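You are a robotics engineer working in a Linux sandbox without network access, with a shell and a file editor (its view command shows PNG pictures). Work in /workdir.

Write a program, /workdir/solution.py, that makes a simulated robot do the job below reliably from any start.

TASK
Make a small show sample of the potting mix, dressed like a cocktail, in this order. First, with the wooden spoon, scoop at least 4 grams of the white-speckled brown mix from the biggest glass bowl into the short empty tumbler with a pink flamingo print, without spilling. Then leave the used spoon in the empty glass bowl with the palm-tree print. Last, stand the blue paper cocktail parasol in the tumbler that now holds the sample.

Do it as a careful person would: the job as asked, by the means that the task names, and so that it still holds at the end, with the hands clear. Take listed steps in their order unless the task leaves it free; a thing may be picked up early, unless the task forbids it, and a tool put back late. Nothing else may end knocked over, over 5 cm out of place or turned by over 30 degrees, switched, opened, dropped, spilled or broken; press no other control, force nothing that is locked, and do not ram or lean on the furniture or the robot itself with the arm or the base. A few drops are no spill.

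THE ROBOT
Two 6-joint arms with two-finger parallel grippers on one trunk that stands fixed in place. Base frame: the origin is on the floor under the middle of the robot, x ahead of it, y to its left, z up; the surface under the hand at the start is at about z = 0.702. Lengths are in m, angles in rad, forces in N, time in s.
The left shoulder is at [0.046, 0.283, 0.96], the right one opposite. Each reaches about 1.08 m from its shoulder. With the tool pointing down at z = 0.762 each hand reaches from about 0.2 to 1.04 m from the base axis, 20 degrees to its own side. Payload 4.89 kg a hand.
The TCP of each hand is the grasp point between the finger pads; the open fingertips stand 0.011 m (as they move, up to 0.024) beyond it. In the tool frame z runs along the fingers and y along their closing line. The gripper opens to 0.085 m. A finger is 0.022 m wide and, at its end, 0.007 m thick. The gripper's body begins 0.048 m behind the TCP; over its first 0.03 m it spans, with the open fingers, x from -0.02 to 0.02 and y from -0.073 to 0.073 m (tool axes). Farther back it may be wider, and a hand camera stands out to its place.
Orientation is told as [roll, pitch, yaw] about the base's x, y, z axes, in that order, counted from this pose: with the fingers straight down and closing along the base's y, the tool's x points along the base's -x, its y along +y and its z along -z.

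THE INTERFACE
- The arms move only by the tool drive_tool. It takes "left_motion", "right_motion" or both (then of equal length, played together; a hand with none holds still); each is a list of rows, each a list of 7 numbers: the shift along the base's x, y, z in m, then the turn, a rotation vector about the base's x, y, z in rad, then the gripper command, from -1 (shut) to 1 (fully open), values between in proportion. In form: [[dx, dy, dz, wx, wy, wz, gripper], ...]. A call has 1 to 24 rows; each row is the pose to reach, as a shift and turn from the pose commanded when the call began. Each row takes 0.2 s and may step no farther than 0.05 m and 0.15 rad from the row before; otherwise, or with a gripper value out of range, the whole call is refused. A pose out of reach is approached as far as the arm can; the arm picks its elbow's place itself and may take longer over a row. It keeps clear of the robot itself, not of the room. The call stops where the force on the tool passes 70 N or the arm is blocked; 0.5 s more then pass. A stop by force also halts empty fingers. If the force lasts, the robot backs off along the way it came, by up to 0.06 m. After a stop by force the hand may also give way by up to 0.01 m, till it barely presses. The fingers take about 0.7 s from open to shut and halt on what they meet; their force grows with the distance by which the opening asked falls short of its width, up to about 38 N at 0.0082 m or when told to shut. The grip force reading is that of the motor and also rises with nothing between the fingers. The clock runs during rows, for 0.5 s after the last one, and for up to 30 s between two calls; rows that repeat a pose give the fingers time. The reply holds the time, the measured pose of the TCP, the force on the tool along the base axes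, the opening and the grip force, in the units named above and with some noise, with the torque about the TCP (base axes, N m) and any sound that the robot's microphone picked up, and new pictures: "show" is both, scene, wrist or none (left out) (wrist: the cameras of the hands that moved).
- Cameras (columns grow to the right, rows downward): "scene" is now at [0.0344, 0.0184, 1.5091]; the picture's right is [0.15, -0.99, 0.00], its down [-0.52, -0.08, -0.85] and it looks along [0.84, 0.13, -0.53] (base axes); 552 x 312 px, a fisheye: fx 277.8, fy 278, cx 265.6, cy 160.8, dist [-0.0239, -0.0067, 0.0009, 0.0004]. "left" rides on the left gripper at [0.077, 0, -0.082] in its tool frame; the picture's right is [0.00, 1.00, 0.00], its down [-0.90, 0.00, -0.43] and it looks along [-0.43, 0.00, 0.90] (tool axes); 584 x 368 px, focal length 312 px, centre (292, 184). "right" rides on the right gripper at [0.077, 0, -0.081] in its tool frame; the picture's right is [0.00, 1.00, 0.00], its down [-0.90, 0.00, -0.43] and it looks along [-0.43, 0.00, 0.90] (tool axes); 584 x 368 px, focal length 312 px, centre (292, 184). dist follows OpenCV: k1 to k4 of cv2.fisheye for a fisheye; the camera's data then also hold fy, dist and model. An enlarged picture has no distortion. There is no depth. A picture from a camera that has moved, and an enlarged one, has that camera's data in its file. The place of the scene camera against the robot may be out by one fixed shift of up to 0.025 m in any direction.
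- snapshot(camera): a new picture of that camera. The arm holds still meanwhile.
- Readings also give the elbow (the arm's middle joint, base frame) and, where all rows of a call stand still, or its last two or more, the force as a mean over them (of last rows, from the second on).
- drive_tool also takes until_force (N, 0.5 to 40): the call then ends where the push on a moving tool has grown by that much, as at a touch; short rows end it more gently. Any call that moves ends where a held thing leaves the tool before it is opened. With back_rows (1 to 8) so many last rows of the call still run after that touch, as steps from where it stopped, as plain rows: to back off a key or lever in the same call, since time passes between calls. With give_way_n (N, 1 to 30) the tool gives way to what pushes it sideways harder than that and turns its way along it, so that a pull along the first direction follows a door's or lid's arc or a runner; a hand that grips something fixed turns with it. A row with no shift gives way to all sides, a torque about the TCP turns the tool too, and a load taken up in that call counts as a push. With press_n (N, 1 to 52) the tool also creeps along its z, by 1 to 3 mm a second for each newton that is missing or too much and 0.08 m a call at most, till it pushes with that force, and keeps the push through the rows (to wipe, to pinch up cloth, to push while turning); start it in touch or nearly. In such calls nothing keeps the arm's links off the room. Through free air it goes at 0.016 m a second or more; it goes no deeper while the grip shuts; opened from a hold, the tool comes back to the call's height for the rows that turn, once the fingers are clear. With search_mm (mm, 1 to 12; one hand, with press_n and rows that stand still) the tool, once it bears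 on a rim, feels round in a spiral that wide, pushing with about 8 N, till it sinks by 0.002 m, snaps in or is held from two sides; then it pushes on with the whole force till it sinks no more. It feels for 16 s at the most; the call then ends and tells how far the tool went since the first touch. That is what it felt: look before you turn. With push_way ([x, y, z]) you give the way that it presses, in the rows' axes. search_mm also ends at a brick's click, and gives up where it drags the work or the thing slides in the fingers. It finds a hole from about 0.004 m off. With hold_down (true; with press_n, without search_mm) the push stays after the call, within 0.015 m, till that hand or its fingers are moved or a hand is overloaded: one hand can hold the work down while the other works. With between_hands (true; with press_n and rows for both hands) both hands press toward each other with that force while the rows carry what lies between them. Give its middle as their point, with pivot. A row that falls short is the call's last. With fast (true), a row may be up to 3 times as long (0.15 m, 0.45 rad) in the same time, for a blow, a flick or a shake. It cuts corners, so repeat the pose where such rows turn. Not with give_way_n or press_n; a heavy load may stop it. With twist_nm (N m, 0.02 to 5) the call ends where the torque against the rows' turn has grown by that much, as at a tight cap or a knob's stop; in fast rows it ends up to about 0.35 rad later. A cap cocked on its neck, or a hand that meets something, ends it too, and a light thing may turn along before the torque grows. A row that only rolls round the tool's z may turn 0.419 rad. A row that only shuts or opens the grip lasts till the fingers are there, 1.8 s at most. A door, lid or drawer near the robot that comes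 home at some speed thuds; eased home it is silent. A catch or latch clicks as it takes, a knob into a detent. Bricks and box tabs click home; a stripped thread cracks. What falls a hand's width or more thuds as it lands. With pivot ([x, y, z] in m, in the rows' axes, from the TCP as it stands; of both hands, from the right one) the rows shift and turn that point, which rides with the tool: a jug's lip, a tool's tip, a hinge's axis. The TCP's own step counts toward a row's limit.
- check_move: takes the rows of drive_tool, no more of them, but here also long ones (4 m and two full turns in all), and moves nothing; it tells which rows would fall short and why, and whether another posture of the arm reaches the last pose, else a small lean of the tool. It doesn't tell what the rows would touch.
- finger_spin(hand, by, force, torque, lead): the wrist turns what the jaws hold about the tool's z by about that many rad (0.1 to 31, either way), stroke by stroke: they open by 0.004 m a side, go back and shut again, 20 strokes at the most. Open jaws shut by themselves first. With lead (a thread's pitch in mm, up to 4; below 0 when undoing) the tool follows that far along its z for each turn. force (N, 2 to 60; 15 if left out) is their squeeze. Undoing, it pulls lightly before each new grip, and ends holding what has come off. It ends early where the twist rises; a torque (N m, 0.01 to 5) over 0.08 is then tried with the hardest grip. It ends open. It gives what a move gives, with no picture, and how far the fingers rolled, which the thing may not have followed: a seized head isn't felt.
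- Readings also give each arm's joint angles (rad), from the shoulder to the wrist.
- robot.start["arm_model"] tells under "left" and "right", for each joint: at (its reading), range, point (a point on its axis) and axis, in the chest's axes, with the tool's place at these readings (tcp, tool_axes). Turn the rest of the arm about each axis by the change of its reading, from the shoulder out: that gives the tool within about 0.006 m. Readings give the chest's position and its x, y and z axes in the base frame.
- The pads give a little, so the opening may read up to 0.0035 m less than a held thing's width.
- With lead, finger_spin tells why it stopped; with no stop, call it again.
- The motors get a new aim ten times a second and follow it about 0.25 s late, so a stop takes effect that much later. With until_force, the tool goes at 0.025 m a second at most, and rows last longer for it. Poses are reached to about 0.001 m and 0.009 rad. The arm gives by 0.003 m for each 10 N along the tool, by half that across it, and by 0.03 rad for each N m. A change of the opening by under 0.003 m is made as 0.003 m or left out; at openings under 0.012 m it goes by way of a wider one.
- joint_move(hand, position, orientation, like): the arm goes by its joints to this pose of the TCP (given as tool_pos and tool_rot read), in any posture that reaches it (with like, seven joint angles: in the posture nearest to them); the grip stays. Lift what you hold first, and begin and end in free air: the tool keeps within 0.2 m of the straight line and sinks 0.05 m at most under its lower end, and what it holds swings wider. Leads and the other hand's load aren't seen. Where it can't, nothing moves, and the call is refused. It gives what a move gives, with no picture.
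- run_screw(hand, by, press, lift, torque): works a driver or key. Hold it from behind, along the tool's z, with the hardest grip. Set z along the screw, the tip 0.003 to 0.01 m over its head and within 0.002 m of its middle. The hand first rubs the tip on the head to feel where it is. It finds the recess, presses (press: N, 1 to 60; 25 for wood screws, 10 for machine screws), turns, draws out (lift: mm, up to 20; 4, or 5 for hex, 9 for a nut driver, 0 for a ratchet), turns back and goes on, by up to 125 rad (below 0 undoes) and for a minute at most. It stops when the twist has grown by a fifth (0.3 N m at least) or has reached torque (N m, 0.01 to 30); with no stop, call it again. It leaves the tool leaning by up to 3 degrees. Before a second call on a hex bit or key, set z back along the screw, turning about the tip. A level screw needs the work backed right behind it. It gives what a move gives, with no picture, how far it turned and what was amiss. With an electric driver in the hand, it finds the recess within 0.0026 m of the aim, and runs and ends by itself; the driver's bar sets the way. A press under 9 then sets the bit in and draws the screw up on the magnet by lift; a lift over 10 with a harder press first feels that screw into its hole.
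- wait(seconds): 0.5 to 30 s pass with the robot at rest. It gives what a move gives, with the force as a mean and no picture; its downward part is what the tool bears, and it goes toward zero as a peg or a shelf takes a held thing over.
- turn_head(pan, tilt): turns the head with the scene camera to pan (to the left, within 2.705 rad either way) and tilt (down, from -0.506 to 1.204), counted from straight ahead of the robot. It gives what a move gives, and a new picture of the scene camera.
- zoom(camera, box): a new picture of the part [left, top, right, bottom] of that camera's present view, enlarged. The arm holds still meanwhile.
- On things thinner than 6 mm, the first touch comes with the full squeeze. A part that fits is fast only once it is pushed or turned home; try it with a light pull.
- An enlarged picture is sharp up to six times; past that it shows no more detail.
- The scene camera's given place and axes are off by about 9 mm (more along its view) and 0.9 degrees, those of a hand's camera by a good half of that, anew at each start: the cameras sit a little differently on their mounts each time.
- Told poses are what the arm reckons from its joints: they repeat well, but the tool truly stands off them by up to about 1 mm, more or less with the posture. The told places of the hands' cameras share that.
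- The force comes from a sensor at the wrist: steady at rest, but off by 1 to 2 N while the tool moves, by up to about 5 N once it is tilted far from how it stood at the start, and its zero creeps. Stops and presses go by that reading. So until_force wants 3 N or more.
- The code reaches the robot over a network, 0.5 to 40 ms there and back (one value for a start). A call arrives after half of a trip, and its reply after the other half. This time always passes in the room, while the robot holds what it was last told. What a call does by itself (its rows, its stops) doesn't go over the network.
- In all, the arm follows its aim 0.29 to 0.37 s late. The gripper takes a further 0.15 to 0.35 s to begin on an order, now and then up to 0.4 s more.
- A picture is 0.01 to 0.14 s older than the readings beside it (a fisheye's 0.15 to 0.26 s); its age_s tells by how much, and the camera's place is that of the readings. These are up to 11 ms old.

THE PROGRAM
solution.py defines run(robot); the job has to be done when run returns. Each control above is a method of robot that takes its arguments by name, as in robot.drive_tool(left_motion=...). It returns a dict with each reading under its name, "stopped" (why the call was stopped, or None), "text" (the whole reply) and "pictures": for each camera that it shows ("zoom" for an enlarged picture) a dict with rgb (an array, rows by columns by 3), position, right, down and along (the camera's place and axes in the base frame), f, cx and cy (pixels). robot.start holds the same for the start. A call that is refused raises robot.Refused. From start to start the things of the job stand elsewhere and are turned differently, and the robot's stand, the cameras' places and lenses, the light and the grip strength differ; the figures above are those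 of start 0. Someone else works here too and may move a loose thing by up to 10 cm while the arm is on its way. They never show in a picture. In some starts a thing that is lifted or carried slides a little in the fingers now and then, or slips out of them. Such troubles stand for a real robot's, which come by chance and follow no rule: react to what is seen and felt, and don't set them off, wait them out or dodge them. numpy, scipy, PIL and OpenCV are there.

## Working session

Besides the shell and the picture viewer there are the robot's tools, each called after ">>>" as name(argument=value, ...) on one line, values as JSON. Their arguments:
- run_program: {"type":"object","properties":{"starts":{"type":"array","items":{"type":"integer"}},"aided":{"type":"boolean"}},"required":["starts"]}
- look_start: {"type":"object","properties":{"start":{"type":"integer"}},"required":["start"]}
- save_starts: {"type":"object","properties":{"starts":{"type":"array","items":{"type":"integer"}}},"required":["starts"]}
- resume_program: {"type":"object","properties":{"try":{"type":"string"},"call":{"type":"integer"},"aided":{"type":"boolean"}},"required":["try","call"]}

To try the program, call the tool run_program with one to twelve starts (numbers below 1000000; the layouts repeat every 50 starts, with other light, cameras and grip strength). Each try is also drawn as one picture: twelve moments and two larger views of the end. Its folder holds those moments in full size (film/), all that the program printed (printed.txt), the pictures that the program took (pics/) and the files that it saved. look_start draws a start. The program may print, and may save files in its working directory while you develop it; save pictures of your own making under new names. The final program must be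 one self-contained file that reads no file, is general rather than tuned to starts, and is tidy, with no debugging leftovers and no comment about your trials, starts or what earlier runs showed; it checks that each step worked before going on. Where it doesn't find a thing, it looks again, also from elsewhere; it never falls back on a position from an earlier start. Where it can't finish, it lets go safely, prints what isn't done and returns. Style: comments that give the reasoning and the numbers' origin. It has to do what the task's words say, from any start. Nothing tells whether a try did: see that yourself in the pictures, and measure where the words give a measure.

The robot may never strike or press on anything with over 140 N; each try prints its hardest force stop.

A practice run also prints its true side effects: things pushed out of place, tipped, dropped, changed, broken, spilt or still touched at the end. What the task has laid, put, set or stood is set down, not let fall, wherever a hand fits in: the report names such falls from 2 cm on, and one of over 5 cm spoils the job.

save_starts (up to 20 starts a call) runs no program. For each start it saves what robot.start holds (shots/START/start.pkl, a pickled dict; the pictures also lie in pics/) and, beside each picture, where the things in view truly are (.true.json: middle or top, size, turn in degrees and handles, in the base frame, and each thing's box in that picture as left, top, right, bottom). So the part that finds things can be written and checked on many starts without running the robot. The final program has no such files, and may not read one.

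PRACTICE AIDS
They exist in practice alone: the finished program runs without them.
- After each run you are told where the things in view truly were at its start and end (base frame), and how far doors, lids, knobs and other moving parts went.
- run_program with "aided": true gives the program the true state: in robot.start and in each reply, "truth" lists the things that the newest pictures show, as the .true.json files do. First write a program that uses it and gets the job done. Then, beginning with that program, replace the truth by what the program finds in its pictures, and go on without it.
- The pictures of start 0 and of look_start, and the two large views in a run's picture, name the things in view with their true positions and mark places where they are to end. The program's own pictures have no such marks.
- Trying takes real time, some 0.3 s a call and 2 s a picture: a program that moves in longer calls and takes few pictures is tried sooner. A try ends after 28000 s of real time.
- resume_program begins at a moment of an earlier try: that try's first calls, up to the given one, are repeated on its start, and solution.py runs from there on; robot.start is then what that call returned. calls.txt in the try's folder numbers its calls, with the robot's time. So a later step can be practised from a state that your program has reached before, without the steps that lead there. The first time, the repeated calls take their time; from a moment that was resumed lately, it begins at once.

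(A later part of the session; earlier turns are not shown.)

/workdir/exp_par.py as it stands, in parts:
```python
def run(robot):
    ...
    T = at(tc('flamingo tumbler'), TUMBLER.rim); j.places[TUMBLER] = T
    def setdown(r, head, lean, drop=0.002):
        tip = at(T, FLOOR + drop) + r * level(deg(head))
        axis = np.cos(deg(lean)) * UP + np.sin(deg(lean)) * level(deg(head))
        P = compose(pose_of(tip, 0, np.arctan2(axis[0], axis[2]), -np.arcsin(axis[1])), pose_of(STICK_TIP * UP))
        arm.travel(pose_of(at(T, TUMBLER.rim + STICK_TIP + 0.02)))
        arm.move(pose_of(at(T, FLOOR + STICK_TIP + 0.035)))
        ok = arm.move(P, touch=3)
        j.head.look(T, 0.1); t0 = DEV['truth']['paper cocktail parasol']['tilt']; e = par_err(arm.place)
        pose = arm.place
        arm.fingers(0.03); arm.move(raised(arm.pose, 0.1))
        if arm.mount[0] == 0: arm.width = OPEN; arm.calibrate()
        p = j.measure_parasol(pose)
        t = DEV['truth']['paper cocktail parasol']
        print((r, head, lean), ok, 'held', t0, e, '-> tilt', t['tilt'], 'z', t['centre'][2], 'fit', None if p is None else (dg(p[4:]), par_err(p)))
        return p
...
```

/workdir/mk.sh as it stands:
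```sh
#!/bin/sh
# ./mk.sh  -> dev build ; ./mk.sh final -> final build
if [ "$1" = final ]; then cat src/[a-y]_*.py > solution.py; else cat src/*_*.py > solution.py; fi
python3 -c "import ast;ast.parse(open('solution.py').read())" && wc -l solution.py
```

>>> resume_program(try="024_start7", call=166, aided=true)

```text
start 7: the program crashed; ended at 225 s after 6 calls; force stops 0; side effects: none; picture: runs/028_start7/film.png
truly, at the start (base frame, m): wooden spoon middle [0.569, -0.176, 0.71], turned -88.0 degrees; big palm-print bowl middle [0.95, -0.105, 0.758], turned -90.0 degrees; flamingo tumbler middle [0.384, -0.041, 0.745], turned -170.0 degrees; medium palm-print bowl middle [0.725, -0.175, 0.742], turned -85.0 degrees; paper cocktail parasol middle [0.971, 0.12, 0.83], turned -85.0 degrees; small nursery pot middle [0.645, -0.42, 0.744], turned -90.0 degrees; potted climbing plant middle [0.84, -0.37, 0.815], turned -90.0 degrees; flour scoop middle [0.615, 0.13, 0.723], turned -86.0 degrees; kitchen scale middle [0.685, -0.625, 0.711], turned -90.0 degrees; plain glass tumbler middle [0.665, 0.325, 0.745], turned -20.0 degrees; kitchen scale tare button middle [0.599, -0.68, 0.721], slid to -0.0 (shut 0.0, open 0.002); small flamingo bowl middle [0.76, 0.195, 0.738], turned -35.0 degrees; small palm-print bowl middle [0.775, 0.025, 0.738], turned -70.0 degrees; palm-print tumbler middle [0.79, 0.335, 0.745], turned 0.0 degrees
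truly, at the end (base frame, m): wooden spoon middle [0.65, -0.195, 0.789], turned 14.0 degrees; big palm-print bowl middle [0.95, -0.105, 0.758], turned -90.0 degrees; flamingo tumbler middle [0.384, -0.041, 0.745], turned -170.0 degrees; medium palm-print bowl middle [0.725, -0.175, 0.742], turned -85.0 degrees; paper cocktail parasol middle [0.375, -0.037, 0.766], turned -84.0 degrees; left table drawer middle [0.505, 0.007, 0.597], slid to 0.0 (shut 0.0, open 0.3); flour scoop middle [0.615, 0.13, 0.723], turned -86.0 degrees; small palm-print bowl middle [0.775, 0.025, 0.738], turned -70.0 degrees
truly, parts that move: kitchen scale tare button slides from 0 (shut) to 2 (open) mm: -0 at the start, -0 to -0 on the way, -0 at the end; pull-out reading board slides from 0 (shut) to 150 (open) mm: 150 at the start, 150 to 150 on the way, 150 at the end; left table drawer slides from 0 (shut) to 300 (open) mm: 0 at the start, 0 to 0 on the way, 0 at the end
Traceback (most recent call last):
  File "solution.py", line 1261, in run
    p = setdown(*v)
  File "solution.py", line 1249, in setdown
    arm.travel(pose_of(at(T, TUMBLER.rim + STICK_TIP + 0.02)))
    ~~~~~~~~~~^^^^^^^^^^^^^^^^^^^^^^^^^^^^^^^^^^^^^^^^^^^^^^^^
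  File "solution.py", line 663, in travel
    self.move(*(over if apart(self.place, target) > 0.03 else []), target, pace=pace)
    ~~~~~~~~~^^^^^^^^^^^^^^^^^^^^^^^^^^^^^^^^^^^^^^^^^^^^^^^^^^^^^^^^^^^^^^^^^^^^^^^^
  File "solution.py", line 655, in move
    return all(self.drive(part, **options) for part in np.split(poses, calls))
  File "solution.py", line 655, in <genexpr>
    return all(self.drive(part, **options) for part in np.split(poses, calls))
               ~~~~~~~~~~^^^^^^^^^^^^^^^^^
  File "solution.py", line 623, in drive
    raise Slipped
<run_path>.Slipped
```

```bash
cd /workdir && cat runs/028_start7/log.txt | cut -c1-160; cat runs/028_start7/calls.txt | tail -7; sed -i 's/drop=0.002/drop=0.001/; s/^VARIANTS = .*/VARIANTS = [(0.021, -60, 8.5)] * 3 + [(0.021, 30, 8.5), (0.024, -60, 6.5), (0.024, -150, 6.5)]/' exp_par.py && ./mk.sh && cat exp_par.py >> solution.py
```

```text
225.1    stop: stopped in row 15 (left hand): the held  
166 217.0 s drive_tool
167 217.0 s snapshot
168 217.1 s snapshot
169 218.1 s turn_head
170 218.1 s zoom
171 221.8 s drive_tool
172 225.1 s drive_tool
1235 solution.py
```

>>> resume_program(try="024_start14", call=153, aided=true)

```text
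start 14: the program ran to its end; ended at 361 s after 138 calls; force stops 0; side effects: parasol is still touched; picture: runs/029_start14/film.png
truly, at the start (base frame, m): wooden spoon middle [0.545, -0.165, 0.71], turned 88.0 degrees; big palm-print bowl middle [0.9, -0.105, 0.758], turned -90.0 degrees; flamingo tumbler middle [0.406, -0.078, 0.745], turned -76.0 degrees; medium palm-print bowl middle [0.675, -0.175, 0.742], turned -85.0 degrees; paper cocktail parasol middle [0.921, 0.12, 0.83], turned -85.0 degrees; small nursery pot middle [0.595, -0.42, 0.744], turned -90.0 degrees; potted climbing plant middle [0.79, -0.37, 0.815], turned -90.0 degrees; flour scoop middle [0.565, 0.13, 0.723], turned -86.0 degrees; small flamingo bowl middle [0.71, 0.195, 0.738], turned -35.0 degrees; plain glass tumbler middle [0.615, 0.325, 0.745], turned -20.0 degrees; small palm-print bowl middle [0.725, 0.025, 0.738], turned -70.0 degrees; kitchen scale middle [0.635, -0.625, 0.711], turned -90.0 degrees; kitchen scale tare button middle [0.549, -0.68, 0.721], slid to -0.0 (shut 0.0, open 0.002); palm-print tumbler middle [0.74, 0.335, 0.745], turned 0.0 degrees
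truly, at the end (base frame, m): wooden spoon middle [0.604, -0.195, 0.788], turned 15.0 degrees; big palm-print bowl middle [0.9, -0.105, 0.758], turned -90.0 degrees; flamingo tumbler middle [0.406, -0.078, 0.745], turned -75.0 degrees; medium palm-print bowl middle [0.677, -0.174, 0.742], turned -85.0 degrees; paper cocktail parasol middle [0.372, -0.098, 0.873], turned -70.0 degrees; left table drawer middle [0.455, 0.007, 0.597], slid to 0.0 (shut 0.0, open 0.3); flour scoop middle [0.565, 0.13, 0.723], turned -86.0 degrees; small nursery pot middle [0.595, -0.42, 0.744], turned -90.0 degrees; small palm-print bowl middle [0.725, 0.025, 0.738], turned -70.0 degrees
truly, parts that move: kitchen scale tare button slides from 0 (shut) to 2 (open) mm: -0 at the start, -0 to -0 on the way, -0 at the end; left table drawer slides from 0 (shut) to 300 (open) mm: 0 at the start, 0 to 0 on the way, 0 at the end; pull-out reading board slides from 0 (shut) to 150 (open) mm: 150 at the start, 150 to 150 on the way, 150 at the end
(0.021, -60, 8.5) True held 7 [ 0  0 -2] -> tilt 22 z 0.758 fit (array([-7.4, 24.9]), array([0, 0, 1]))
(0.021, -60, 8.5) False held 10 [-3  0 -4] -> tilt 12 z 0.76 fit (array([ 7.7, 10.7]), array([-1,  0,  2]))
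(0.021, -60, 8.5) False held 9 [-1  0 -2] -> tilt 10 z 0.76 fit (array([5.1, 8.1]), array([-1,  0,  1]))
(0.021, 30, 8.5) True held 9 [-2  0 -2] -> tilt 11 z 0.76 fit (array([  2.2, -11.8]), array([-1, -1,  1]))
(0.024, -60, 6.5) False held 7 [-3  1 -1] -> tilt 20 z 0.758 fit (array([19.4,  3.6]), array([-2, -1,  1]))
(0.024, -150, 6.5) False held 5 [-2  1 -4] -> tilt 6 z 0.761 fit (array([-5.8,  3.9]), array([0, 0, 2]))
```

>>> resume_program(try="024_start11", call=230, aided=true)

```text
start 11: the program ran to its end; ended at 487 s after 138 calls; force stops 0; side effects: parasol is still touched; picture: runs/030_start11/film.png
truly, at the start (base frame, m): wooden spoon middle [0.495, -0.115, 0.71], turned 88.0 degrees; big palm-print bowl middle [0.85, -0.056, 0.758], turned -90.0 degrees; flamingo tumbler middle [0.284, 0.03, 0.745], turned -90.0 degrees; medium palm-print bowl middle [0.625, -0.125, 0.742], turned -85.0 degrees; paper cocktail parasol middle [0.871, 0.169, 0.83], turned -85.0 degrees; potted climbing plant middle [0.74, -0.32, 0.815], turned -90.0 degrees; small nursery pot middle [0.545, -0.37, 0.744], turned -90.0 degrees; flour scoop middle [0.515, 0.18, 0.723], turned -86.0 degrees; small flamingo bowl middle [0.66, 0.245, 0.738], turned -35.0 degrees; plain glass tumbler middle [0.565, 0.375, 0.745], turned -20.0 degrees; small palm-print bowl middle [0.675, 0.075, 0.738], turned -70.0 degrees; palm-print tumbler middle [0.69, 0.385, 0.745], turned 0.0 degrees; kitchen scale middle [0.585, -0.575, 0.711], turned -90.0 degrees
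truly, at the end (base frame, m): wooden spoon middle [0.551, -0.152, 0.789], turned 20.0 degrees; big palm-print bowl middle [0.85, -0.056, 0.758], turned -90.0 degrees; flamingo tumbler middle [0.284, 0.03, 0.745], turned -90.0 degrees; medium palm-print bowl middle [0.625, -0.125, 0.742], turned -85.0 degrees; paper cocktail parasol middle [0.253, 0.009, 0.873], turned -67.0 degrees; left table drawer middle [0.405, 0.057, 0.597], slid to 0.0 (shut 0.0, open 0.3); flour scoop middle [0.515, 0.18, 0.723], turned -86.0 degrees; small nursery pot middle [0.545, -0.37, 0.744], turned -90.0 degrees; kitchen scale tare button middle [0.499, -0.63, 0.721], slid to -0.0 (shut 0.0, open 0.002)
truly, parts that move: kitchen scale tare button slides from 0 (shut) to 2 (open) mm: -0 at the start, -0 to -0 on the way, -0 at the end; left table drawer slides from 0 (shut) to 300 (open) mm: 0 at the start, 0 to 0 on the way, 0 at the end; right table drawer slides from 0 (shut) to 300 (open) mm: 0 at the start, 0 to 0 on the way, 0 at the end; pull-out reading board slides from 0 (shut) to 150 (open) mm: 150 at the start, 150 to 150 on the way, 150 at the end
(0.021, -60, 8.5) False held 7 [1 0 0] -> tilt 8 z 0.761 fit (array([-0.8,  9.5]), array([-2, -2,  3]))
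(0.021, -60, 8.5) True held 9 [-3  0 -1] -> tilt 26 z 0.756 fit (array([10.1, 27. ]), array([-2, -1,  2]))
(0.021, -60, 8.5) True held 10 [-4 -1  0] -> tilt 11 z 0.76 fit (array([8.1, 8.2]), array([-2, -3,  2]))
(0.021, 30, 8.5) True held 9 [-3  0 -2] -> tilt 13 z 0.76 fit (array([11.1, -5.4]), array([-2, -3,  2]))
(0.024, -60, 6.5) True held 7 [-4 -1 -1] -> tilt 7 z 0.761 fit (array([4.1, 6.3]), array([-1, -2,  3]))
(0.024, -150, 6.5) True held 7 [-2  0 -1] -> tilt 4 z 0.761 fit (array([-3.7,  4. ]), array([-1, -2,  3]))
```

```bash
cd /workdir && ls && cat mk.sh && wc -l src/*.py && cat src/a_head.py src/b_view.py
```

```text
base.py
ed.py
ex1.py
ex10.py
ex10h.py
ex11.py
ex12.py
ex13.py
ex14.py
ex2.py
ex3.py
ex4.py
ex5.py
ex6.py
ex7.py
ex8.py
ex8h.py
ex9.py
exp_par.py
kin.py
lib.py
loads.py
mk.sh
mont.py
pics
rep.py
runs
shots
solution.py
src
src_bak1
start0
t.py
t2.py
t3.py
tab.py
view
#!/bin/sh
# ./mk.sh  -> dev build ; ./mk.sh final -> final build
if [ "$1" = final ]; then cat src/[a-y]_*.py > solution.py; else cat src/*_*.py > solution.py; fi
python3 -c "import ast;ast.parse(open('solution.py').read())" && wc -l solution.py
  146 src/a_head.py
  163 src/b_view.py
  199 src/c_things.py
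  224 src/d_robot.py
  424 src/e_job.py
   79 src/z_dev.py
 1235 total
"""Scoop a sample of potting mix into the flamingo tumbler, leave the spoon in
the empty palm-tree bowl, and stand the paper parasol in the tumbler.

The right hand works the spoon and the left hand the parasol. Things are found
by fitting their outlines to pictures. A hand camera measures them first; the
head camera is then matched to those measurements and watches the work, since
things may be moved meanwhile and held things may slide or slip.

Lengths are in m and angles in rad. Sizes of things were measured in
pictures; sizes of the gripper come from the robot's description.
"""
import itertools
from collections import namedtuple
from contextlib import suppress
from functools import cached_property

import cv2
import numpy as np
from scipy.interpolate import PchipInterpolator
from scipy.optimize import least_squares
from scipy.spatial.transform import Rotation

deg = np.radians
UP = np.array([0.0, 0.0, 1.0])
TABLE = 0.702

# Glassware: the radius of the rim's middle line, the rim's height, and the
# radius of the floor, which lies 0.009 above the table in all of them.
Glass = namedtuple("Glass", "name radius rim floor")
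BIG = Glass("big bowl", 0.1120, TABLE + 0.113, 0.060)
EMPTY = Glass("empty bowl", 0.0835, TABLE + 0.081, 0.048)
SMALL = Glass("small bowl", 0.0705, TABLE + 0.073, 0.040)
TUMBLER = Glass("tumbler", 0.0350, TABLE + 0.085, 0.033)
FLOOR = TABLE + 0.009
MIX = TABLE + 0.063           # the surface of the mix in the big bowl
GRAIN = 0.011                 # a grain's diameter

SPOON_LENGTH = 0.299
SPOON_HEAD = (0.0425, 0.024)  # half axes of its oval head
NECK = 0.13                   # from the tip, enough to take in head and neck
HANDLE = 0.006                # half the handle's thickness

CANOPY = 0.0316               # radius of the parasol's paper
KNOB = 0.004                  # thickness of the knob on top of it
KNOB_TOP = 0.0218             # above the plane of the paper's edge
STICK_TIP = 0.0782            # below that plane

# A hand's axes: z runs up the fingers, y along their closing line, and x away
# from the camera. At zero angles they are the base's axes.
OPEN = 0.085
FINGERTIP = 0.024             # beyond the TCP, when nearly shut
CAMERA_AT = np.array([-0.077, 0.0, 0.082])
CAMERA_AXES = np.array([(0, 1, 0), (0.902, 0, 0.432), (0.432, 0, -0.902)]).T


class GiveUp(Exception):
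    """The job can't go on safely."""


class Slipped(Exception):
    """The held thing has left the fingers."""


# ---------------------------------------------------------------- geometry

# A pose is (x, y, z, heading, pitch, roll); a positive pitch dips its x axis.

def pose_of(place=(0, 0, 0), heading=0.0, pitch=0.0, roll=0.0):
    return np.array([*place, heading, pitch, roll], float)


def turn_of(pose):
    return Rotation.from_euler("ZYX", pose[..., 3:])


def axes_of(pose):
    return turn_of(pose).as_matrix()


def compose(pose, step):
    """The pose that step, given in the axes of pose, leads to."""
    angles = (turn_of(pose) * turn_of(step)).as_euler("ZYX")
    return np.concatenate([pose[..., :3] + turn_of(pose).apply(step[..., :3]), angles], -1)


def inverse(pose):
    back = turn_of(pose).inv()
    return np.concatenate([-back.apply(pose[..., :3]), back.as_euler("ZYX")], -1)


def raised(pose, by):
    return pose + pose_of(by * UP)


def unit(v):
    v = np.asarray(v, float)
    return v / np.linalg.norm(v, axis=-1, keepdims=True)


def level(heading):
    """The horizontal unit vector with this heading."""
    return np.array([np.cos(heading), np.sin(heading), 0.0])


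def at(place, height):
    return np.array([place[0], place[1], height])


def apart(a, b):
    """Distance on the table's plan."""
    return float(np.hypot(a[0] - b[0], a[1] - b[1]))


def circle(radius, count=72):
    """Points and tangents of a level circle about the origin."""
    angles = np.arange(count) * 2 * np.pi / count
    c, s = np.cos(angles), np.sin(angles)
    return radius * np.stack([c, s, 0 * c], -1), np.stack([-s, c, 0 * c], -1)


def square(half, cell):
    """A grid of points on a level square about the origin."""
    x, y = np.meshgrid(*[np.arange(-half, half + cell / 2, cell)] * 2)
    return np.dstack([x, y, 0 * x])


def disc(radius):
    points = square(radius, radius / 50)
    return points[np.linalg.norm(points, axis=-1) < radius]


def climb(score, start, steps, halvings=3):
    """Pattern search for the best score; score takes many guesses at once."""
    best, steps = np.array(start, float), np.array(steps, float)
    moves = np.array(list(itertools.product(*[(0, -1, 1) if s else (0,) for s in steps])))
    for _ in range(halvings + 1):
        for _ in range(8):
            scores = score(best + moves * steps)
            pick = int(np.argmax(scores))
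            best = best + moves[pick] * steps
            if pick == 0:
                break
        steps = steps / 2
    return best, float(scores[pick])


# ---------------------------------------------------------------- pictures

def blur(image, sigma):
    return cv2.GaussianBlur(image, (0, 0), sigma)


def lookup(image, pixels, outside=0.0):
    """Image values at pixel places; pixel centres lie at half numbers."""
    flat = np.float32(pixels).reshape(-1, 2) - 0.5
    padded = np.pad(flat, ((0, -len(flat) % 1024), (0, 0))).reshape(-1, 1024, 2)
    values = cv2.remap(image, padded, None, cv2.INTER_LINEAR,
                       borderMode=cv2.BORDER_CONSTANT, borderValue=(outside,) * 4)
    values = values.reshape((-1,) + image.shape[2:])[:len(flat)]
    return values.reshape(pixels.shape[:-1] + image.shape[2:])


def edge_field(rgb, scale):
    """Direction of the edges at a scale in pixels, as cos and sin of twice the
    gradient's angle. Glass shows dark or bright with the light, so polarity is
    dropped; steps under about 15 % (wood grain, noise) count for little."""
    sigma = max(0.7, 0.3 * scale)
    smooth = blur(np.log(rgb + 12.0), sigma)
    gy, gx = np.gradient(smooth * sigma, axis=(0, 1))
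    xx, yy, xy = (gx * gx).mean(2), (gy * gy).mean(2), (gx * gy).mean(2)
    field = np.dstack([xx - yy, 2 * xy]) / (xx + yy + 0.045 ** 2)[..., None]
    return blur(np.float32(field), max(0.6, 0.6 * scale))


class View:
    """A picture without distortion, with its camera's corrected place."""

    def __init__(self, picture, turn=np.eye(3), shift=0.0):
        self.rgb = np.float32(picture["rgb"])
        self.axes = turn @ np.array([picture[k] for k in ("right", "down", "along")]).T
        self.eye = np.array(picture["position"]) + shift
        self.focal = picture["f"]
        self.centre = np.array([picture["cx"], picture["cy"]])
        self.fields = {}

    def project(self, points):
        local = (points - self.eye) @ self.axes
        return self.centre + self.focal * local[..., :2] / np.maximum(local[..., 2:], 1e-3)

    def rays(self, pixels):
        flat = (np.asarray(pixels, float) - self.centre) / self.focal
        return unit(np.concatenate([flat, np.ones_like(flat[..., :1])], -1) @ self.axes.T)

    def on_plane(self, pixels, height):
        rays = self.rays(pixels)
        return self.eye + rays * (height - self.eye[2]) / np.minimum(rays[..., 2:], -1e-3)

    def pixels_per_m(self, point):
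        return self.focal / max((point - self.eye) @ self.axes[:, 2], 0.02)

    def shows(self, points):
        pixels = self.project(points)
        return np.all((pixels > 1) & (pixels < np.array(self.rgb.shape[1::-1]) - 1), -1)

    @cached_property
    def masks(self):
        """Pixels by colour, from log ratios that shadows don't change. Wood,
        glare and all, has red/green at 0.7 of green/blue; what its pixels show
        beyond that is the camera's colour cast, and is taken off."""
        r, g, b = np.moveaxis(np.log(blur(self.rgb, 0.7) + 8.0), -1, 0)
        rg, gb = r - g, g - b
        red = rg - 0.7 * gb
        red -= np.median(np.append(red[(abs(gb - 0.45) < 0.15) & (abs(red) < 0.15)], 0))
        masks = dict(wood=(abs(red) < 0.1) & (gb > 0.1),
                     brown=(red > 0.1) & (gb > 0.03),
                     pink=(red > 0.2) & (gb < 0.03),
                     green=(red < -0.25) & (gb > 0.15),
                     blue=(rg < -0.7) & (gb < -0.2),
                     white=(abs(rg) < 0.15) & (abs(gb) < 0.15) & (g > np.median(g) + 0.2))
        return {name: np.float32(mask) for name, mask in masks.items()}

    def has(self, colour, points):
        """For each point, whether the picture shows this colour at its place."""
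        return lookup(self.masks[colour], self.project(points))

    def edges(self, points, tangents, scale):
        """How well an edge runs along each tangent at each point, up to 1."""
        size = scale * self.pixels_per_m(points.reshape(-1, 3).mean(0))
        octave = round(2 * np.log2(max(size, 1.0))) / 2
        if octave not in self.fields:
            self.fields[octave] = edge_field(self.rgb, 2 ** octave)
        pixels = self.project(points)
        u, v = np.moveaxis(self.project(points + 1e-3 * tangents) - pixels, -1, 0)
        field = lookup(self.fields[octave], pixels)
        return (field[..., 0] * (v * v - u * u) - field[..., 1] * 2 * u * v) / (u * u + v * v + 1e-9)


def scan(view, middle, half, shapes, count):
    """Slide flat outlines (points, tangents) over a level plane. Gives the best
    separate matches as (place, index of the outline)."""
    cell = 0.002
    reach = int(max(np.abs(points[:, :2]).max() for points, _ in shapes) / cell) + 2
    grid = middle + square(half + reach * cell, cell)
    sigma = max(0.3, 0.4 * cell * view.pixels_per_m(middle))
    rgb = lookup(blur(view.rgb, sigma), view.project(grid))
    seen = cv2.erode(np.uint8(view.shows(grid)), np.ones((5, 5)))
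    field = edge_field(rgb, 2.0) * seen[..., None]
    maps = []
    for points, tangents in shapes:
        cols, rows = np.rint(points[:, :2] / cell).astype(int).T + reach
        u, v = tangents[:, 0], tangents[:, 1]
        total = 0.0
        for k, weight in enumerate((v * v - u * u, -2 * u * v)):
            kernel = np.zeros((2 * reach + 1,) * 2, np.float32)
            np.add.at(kernel, (rows, cols), weight / len(points))
            total = total + cv2.filter2D(field[..., k], -1, kernel)
        maps.append(total[reach:-reach, reach:-reach])
    best, which = np.max(maps, 0), np.argmax(maps, 0)
    rows, cols = np.nonzero(best == cv2.dilate(best, np.ones((13, 13))))
    order = np.argsort(-best[rows, cols])[:count]
    return [(grid[r + reach, c + reach], which[r, c]) for r, c in zip(rows[order], cols[order])]


def mount_error(pictures):
    """How a hand camera sits off its told place, as a pose in its own axes.
    The open fingers are the one thing in view whose place is known exactly.
    They are grey and the table is orange, so the most orange value of each
    pixel over several pictures leaves their silhouette."""
    rgb = np.float32([p["rgb"] for p in pictures])
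    warm = ((rgb[..., 0] - rgb[..., 2]) / (rgb[..., 0] + rgb[..., 2] + 60)).max(0)
    warm = np.minimum(warm, np.median(warm))
    # Three edges of each pad (0.022 wide, 0.007 thick, ending 0.011 beyond the
    # TCP, its corners rounded off by 0.001), each with its outward direction.
    edges = [((-0.010, 0.0440, -0.0098), (-0.010, 0.0490, -0.0098), (0, 0, -1)),
             ((-0.007, 0.0425, -0.011), (0.007, 0.0425, -0.011), (0, -1, 0)),
             ((0.011, 0.0425, -0.005), (0.011, 0.0425, 0.015), (0, -1, 0))]
    sides = [(1, 1, 1), (1, -1, 1)]
    points = np.vstack([np.linspace(a, b, 8) * s for a, b, _ in edges for s in sides])
    outward = np.vstack([np.tile(n, (8, 1)) * s for _, _, n in edges for s in sides])
    focal, centre = pictures[0]["f"], np.array([pictures[0]["cx"], pictures[0]["cy"]])

    def contrast(guesses, image, gap):
        def shade(hand_points):
            local = ((hand_points - CAMERA_AT) @ CAMERA_AXES - guesses[:, None, :3]) @ axes_of(guesses)
            return lookup(image, centre + focal * local[..., :2] / local[..., 2:]).mean(1)
        return shade(points + gap * outward) - shade(points - gap * outward)

    error = pose_of()
    for sigma, gap, roll in ((8, 0.003, 0), (3, 0.001, 0), (1.2, 0.0004, 0.004)):
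        image = blur(warm, sigma)
        error, _ = climb(lambda g: contrast(g, image, gap), error, [gap, gap, gap, roll, 0, 0])
    return error


def head_error(eye, seen, measured):
    """The (turn, shift) of the head camera that puts the seen points' rays
    through the measured points, and whether that explains them all."""
    def misfit(x):
        offsets = measured - eye - x[3:]
        rays = Rotation.from_rotvec(x[:3]).apply(unit(seen - eye))
        misses = offsets - rays * np.linalg.norm(offsets, axis=1, keepdims=True)
        # Each term in units of its usual size: 1 mm for a measurement, and the
        # robot's stated errors for the camera's axes and place.
        return np.r_[misses.ravel() / 0.001, x[:3] / deg(0.9), x[3:] / 0.017]

    fit = least_squares(misfit, np.zeros(6))
    return (Rotation.from_rotvec(fit.x[:3]).as_matrix(), fit.x[3:]), np.abs(fit.fun).max() < 3.5
```

```bash
cd /workdir && cat src/c_things.py
```

```text
# ---------------------------------------------------------------- glassware

def fit_rim(view, glass, place):
    """Refine the middle of a rim. Gives it, and how much of the rim shows."""
    points, tangents = circle(glass.radius)
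    best = at(place, glass.rim)
    for scale in (0.005, 0.0025):
        best, quality = climb(lambda g: view.edges(g[:, None] + points, tangents, scale).mean(1),
                              best, [scale / 2, scale / 2, 0])
    return best, quality


def find_rims(view, glass, place, half, count=4):
    """Rims of this size near a place, as (middle, quality), the best first."""
    peaks = scan(view, at(place, glass.rim), half, [circle(glass.radius, 120)], count)
    return sorted((fit_rim(view, glass, p) for p, _ in peaks), key=lambda fit: -fit[1])


def print_share(view, glass, middle, colour):
    """The share of the glass's wall that shows this colour."""
    wall = [at(middle, FLOOR + k * (glass.rim - FLOOR))
            + circle(glass.floor + np.sqrt(k) * (glass.radius - glass.floor), 120)[0]
            for k in np.linspace(0.2, 0.9, 20)]
    return view.has(colour, np.array(wall)).mean()


def is_described(view, glass, middle):
    """Whether the glass at this place is the one that the task describes."""
    if glass is BIG:
        mix = at(middle, MIX) + disc(0.07)
        return view.has("brown", mix).mean() > 0.25 and view.has("white", mix).mean() > 0.03
    # The table shows through an empty one; half way up, since its floor may glare.
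    empty = view.has("wood", at(middle, FLOOR + 0.04) + disc(glass.floor)).mean() > 0.25
    return empty and print_share(view, glass, middle, "green" if glass is EMPTY else "pink") > 0.015


def count_grains(view, middle):
    """A count of the grains in the tumbler, seen from above, that errs low:
    hidden grains are missed, and white ones, which look like glints, left out."""
    share = view.has("brown", at(middle, FLOOR + GRAIN) + disc(TUMBLER.floor)).mean()
    return share * (2 * TUMBLER.floor / GRAIN) ** 2


# ---------------------------------------------------------------- spoon

# The spoon's pose is that of its tip, on the handle's middle line. Its x axis
# points out of the tip, and the head's hollow faces along its z axis.

def spoon_point(pose, back=SPOON_LENGTH / 2):
    """The point of the handle's middle line this far behind the tip."""
    return pose[:3] - back * axes_of(pose)[:, 0]


def spoon_outline(poses, eye, length=SPOON_LENGTH):
    """Silhouette points and tangents for many poses, seen from eye."""
    axes = axes_of(poses).transpose(0, 2, 1)
    tip, along = poses[:, None, :3], axes[:, :1]
    a, b = SPOON_HEAD
    angles = np.linspace(-2.8, 2.8, 40)  # the neck takes the rest of the oval
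    c, s = np.cos(angles), np.sin(angles)
    points = [tip + np.stack([a * (c - 1), b * s, 0 * c + 0.005], -1) @ axes]
    tangents = [unit(np.stack([-a * s, b * c, 0 * c], -1)) @ axes]
    back = np.arange(0.09, length - 0.008, 0.01)[:, None]
    middle = tip - back * along
    # The handle widens from 0.011 at the neck to 0.013 at its end.
    side = unit(np.cross(along, middle - eye)) * (0.0049 + 0.0054 * back)
    for sign in (1, -1):
        points.append(middle + sign * side)
        tangents.append(np.broadcast_to(along, middle.shape))
    return np.concatenate(points, 1), np.concatenate(tangents, 1)


def spoon_match(views, poses, scale, length=SPOON_LENGTH):
    return np.mean([v.edges(*spoon_outline(poses, v.eye, length), scale).mean(1) for v in views], 0)


def fit_spoon(views, pose, length=SPOON_LENGTH):
    """Refine the pose of a resting spoon; gives it and the fit's quality. Its
    height and pitch stay as they are unless there are two views to tell them."""
    to_tip = pose_of((length / 2, 0, 0))
    best = compose(pose, -to_tip)
    free = len(views) > 1
    for scale in (0.005, 0.002):
        steps = scale * np.array([0.5, 0.5, 0.5 * free, 4, 4 * free, 0])
        best, quality = climb(lambda g: spoon_match(views, compose(g, to_tip), scale, length), best, steps)
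    return compose(best, to_tip), quality


def measure_spoon(views, pose):
    """As fit_spoon, from a view from above and another. Seen aslant on the table,
    its shadow can pass for it, so if it may be lying flat the first view decides."""
    pose, quality = fit_spoon(views, pose)
    tip, end = (views[0].on_plane(views[0].project(spoon_point(pose, back)), TABLE + HANDLE)
                for back in (0, SPOON_LENGTH))
    flat, _ = fit_spoon(views[:1], pose_of(tip, np.arctan2(tip[1] - end[1], tip[0] - end[0])))
    return flat if spoon_match(views, flat[None], 0.002)[0] > 0.7 * quality else pose, quality


def find_spoons(view, place, half, glass=None):
    """Spoons near a place, as (pose, quality), the best first: lying on the
    table, or else leaning in a glass. The head and neck are looked for first."""
    # The height of the head's middle, and the pitch. In a bowl the handle leans
    # on the rim, and the head rests on the floor or on the mix.
    height, pitch = {None: (TABLE + HANDLE, 0), BIG: (MIX + 0.008, deg(22)),
                     EMPTY: (FLOOR + 0.022, deg(29))}[glass]
    to_tip = pose_of((SPOON_HEAD[0], 0, 0))
    poses = compose(np.array([pose_of(heading=h, pitch=pitch) for h in deg(np.arange(0, 360, 7.5))]), to_tip)
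    middle = at(place, height)
    shapes = []
    for points, tangents in zip(*spoon_outline(poses, view.eye - middle, NECK)):
        flat, ahead = (view.on_plane(view.project(middle + p), height) - middle
                       for p in (points, points + 1e-3 * tangents))
        shapes.append((flat, unit(ahead - flat)))
    fits = [fit_spoon([view], poses[k] + pose_of(p)) for p, k in scan(view, middle, half, shapes, 5)]
    return sorted(fits, key=lambda fit: -fit[1])


def spoon_hold(back, lean, depth):
    """The hand's pose in the spoon's axes: it grips this far behind the tip,
    leans toward the handle's end, and has the handle depth beyond its TCP."""
    back, lean, depth = np.broadcast_arrays(back, lean, depth)
    return np.stack([-back - depth * np.sin(lean), 0 * back, depth * np.cos(lean),
                     0 * back, -lean, 0 * back], -1)


def fit_hold(view, hand, hold):
    """Refine the hand's hold on the spoon; gives it and the fit's quality. The
    spoon may have slid or pivoted between the pads. Its depth can't be told
    from the camera's own error, so a shift across it is let be."""
    lean = -hold[4]
    back, depth = -hold[0] - hold[2] * np.tan(lean), hold[2] / np.cos(lean)
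    across = pose_of(unit(np.cross(axes_of(compose(hand, inverse(hold)))[:, 0], hand[:3] - view.eye)))

    def score(g, scale):
        poses = compose(hand, inverse(spoon_hold(g[:, 0], g[:, 1], depth)))
        # Seen from behind, a slide looks much like a pivot, but is seldom over 0.005.
        doubt = 0.05 * ((g[:, 0] - back) / 0.01) ** 2 + 0.02 * (g[:, 2] / 0.004) ** 2
        return spoon_match([view], poses + g[:, 2:] * across, scale) - doubt

    guesses = np.array(list(itertools.product(back + np.arange(-0.021, 0.007, 0.003),
                                              lean + deg(np.arange(-9, 25, 1.5)),
                                              np.arange(-0.004, 0.005, 0.002))))
    best = guesses[np.argmax(score(guesses, 0.003))]
    best, quality = climb(lambda g: score(g, 0.002), best, [0.001, 0.01, 0.001])
    return spoon_hold(best[0], best[1], depth), quality


# ---------------------------------------------------------------- parasol

# The parasol's pose is that of the middle of its paper's edge; its z axis runs
# up the stick.

def canopy_edge(view):
    """Pixels on the outer edge of the largest blue patch, or None. A patch that
    runs out of the picture doesn't count, since its size is unknown."""
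    patches, _ = cv2.findContours(
        cv2.morphologyEx(np.uint8(view.masks["blue"]), cv2.MORPH_CLOSE, np.ones((5, 5))),
        cv2.RETR_EXTERNAL, cv2.CHAIN_APPROX_NONE)
    corner = np.array(view.rgb.shape[1::-1]) - 1
    edge = max((p for p in patches if np.all((p > 0) & (p < corner))), key=cv2.contourArea, default=None)
    if edge is None or cv2.contourArea(edge) < 150:
        return None
    # Fingers in front of the paper only cut notches into it: those are left out.
    hull = cv2.convexHull(edge)
    edge = edge[:, 0].astype(float)
    return edge[[cv2.pointPolygonTest(hull, tuple(p), True) < 1.5 for p in edge]] + 0.5


def guess_canopy(view, edge):
    """A rough pose from one view: the paper's width tells its distance."""
    pixel, widths, _ = cv2.fitEllipse(np.float32(edge))
    return pose_of(view.eye + view.rays(pixel) * 2 * CANOPY * view.focal / max(widths))


def fit_canopy(views, pose):
    """Refine the parasol's pose. Gives it and the usual miss of the paper's
    edge, which is endless where a view shows no paper. One view can't tell
    which way it leans, so that is only fitted to two or more."""
    edges = [canopy_edge(view) for view in views]
    if any(edge is None for edge in edges):
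        return pose, np.inf
    rays = np.vstack([view.rays(edge) for view, edge in zip(views, edges)])
    eyes = np.vstack([np.tile(view.eye, (len(edge), 1)) for view, edge in zip(views, edges)])
    ranges = np.linalg.norm(eyes - pose[:3], axis=1)
    free = np.eye(6)[[0, 1, 2, 4, 5] if len(views) > 1 else [0, 1, 2]]

    def misfit(x):
        guess = pose + x @ free
        axis, offsets = axes_of(guess)[:, 2], eyes - guess[:3]
        hits = offsets - rays * ((offsets @ axis) / (rays @ axis))[:, None]
        # Each miss is taken across its ray, as the camera sees it.
        misses = np.linalg.norm(np.cross(unit(CANOPY * unit(hits) - offsets), rays), axis=1)
        return misses * np.sign(np.linalg.norm(hits, axis=1) - CANOPY) * ranges

    rough = least_squares(misfit, np.zeros(len(free)))
    fit = least_squares(misfit, rough.x, loss="cauchy", f_scale=0.0005)
    return pose + fit.x @ free, float(np.median(np.abs(fit.fun)))
```

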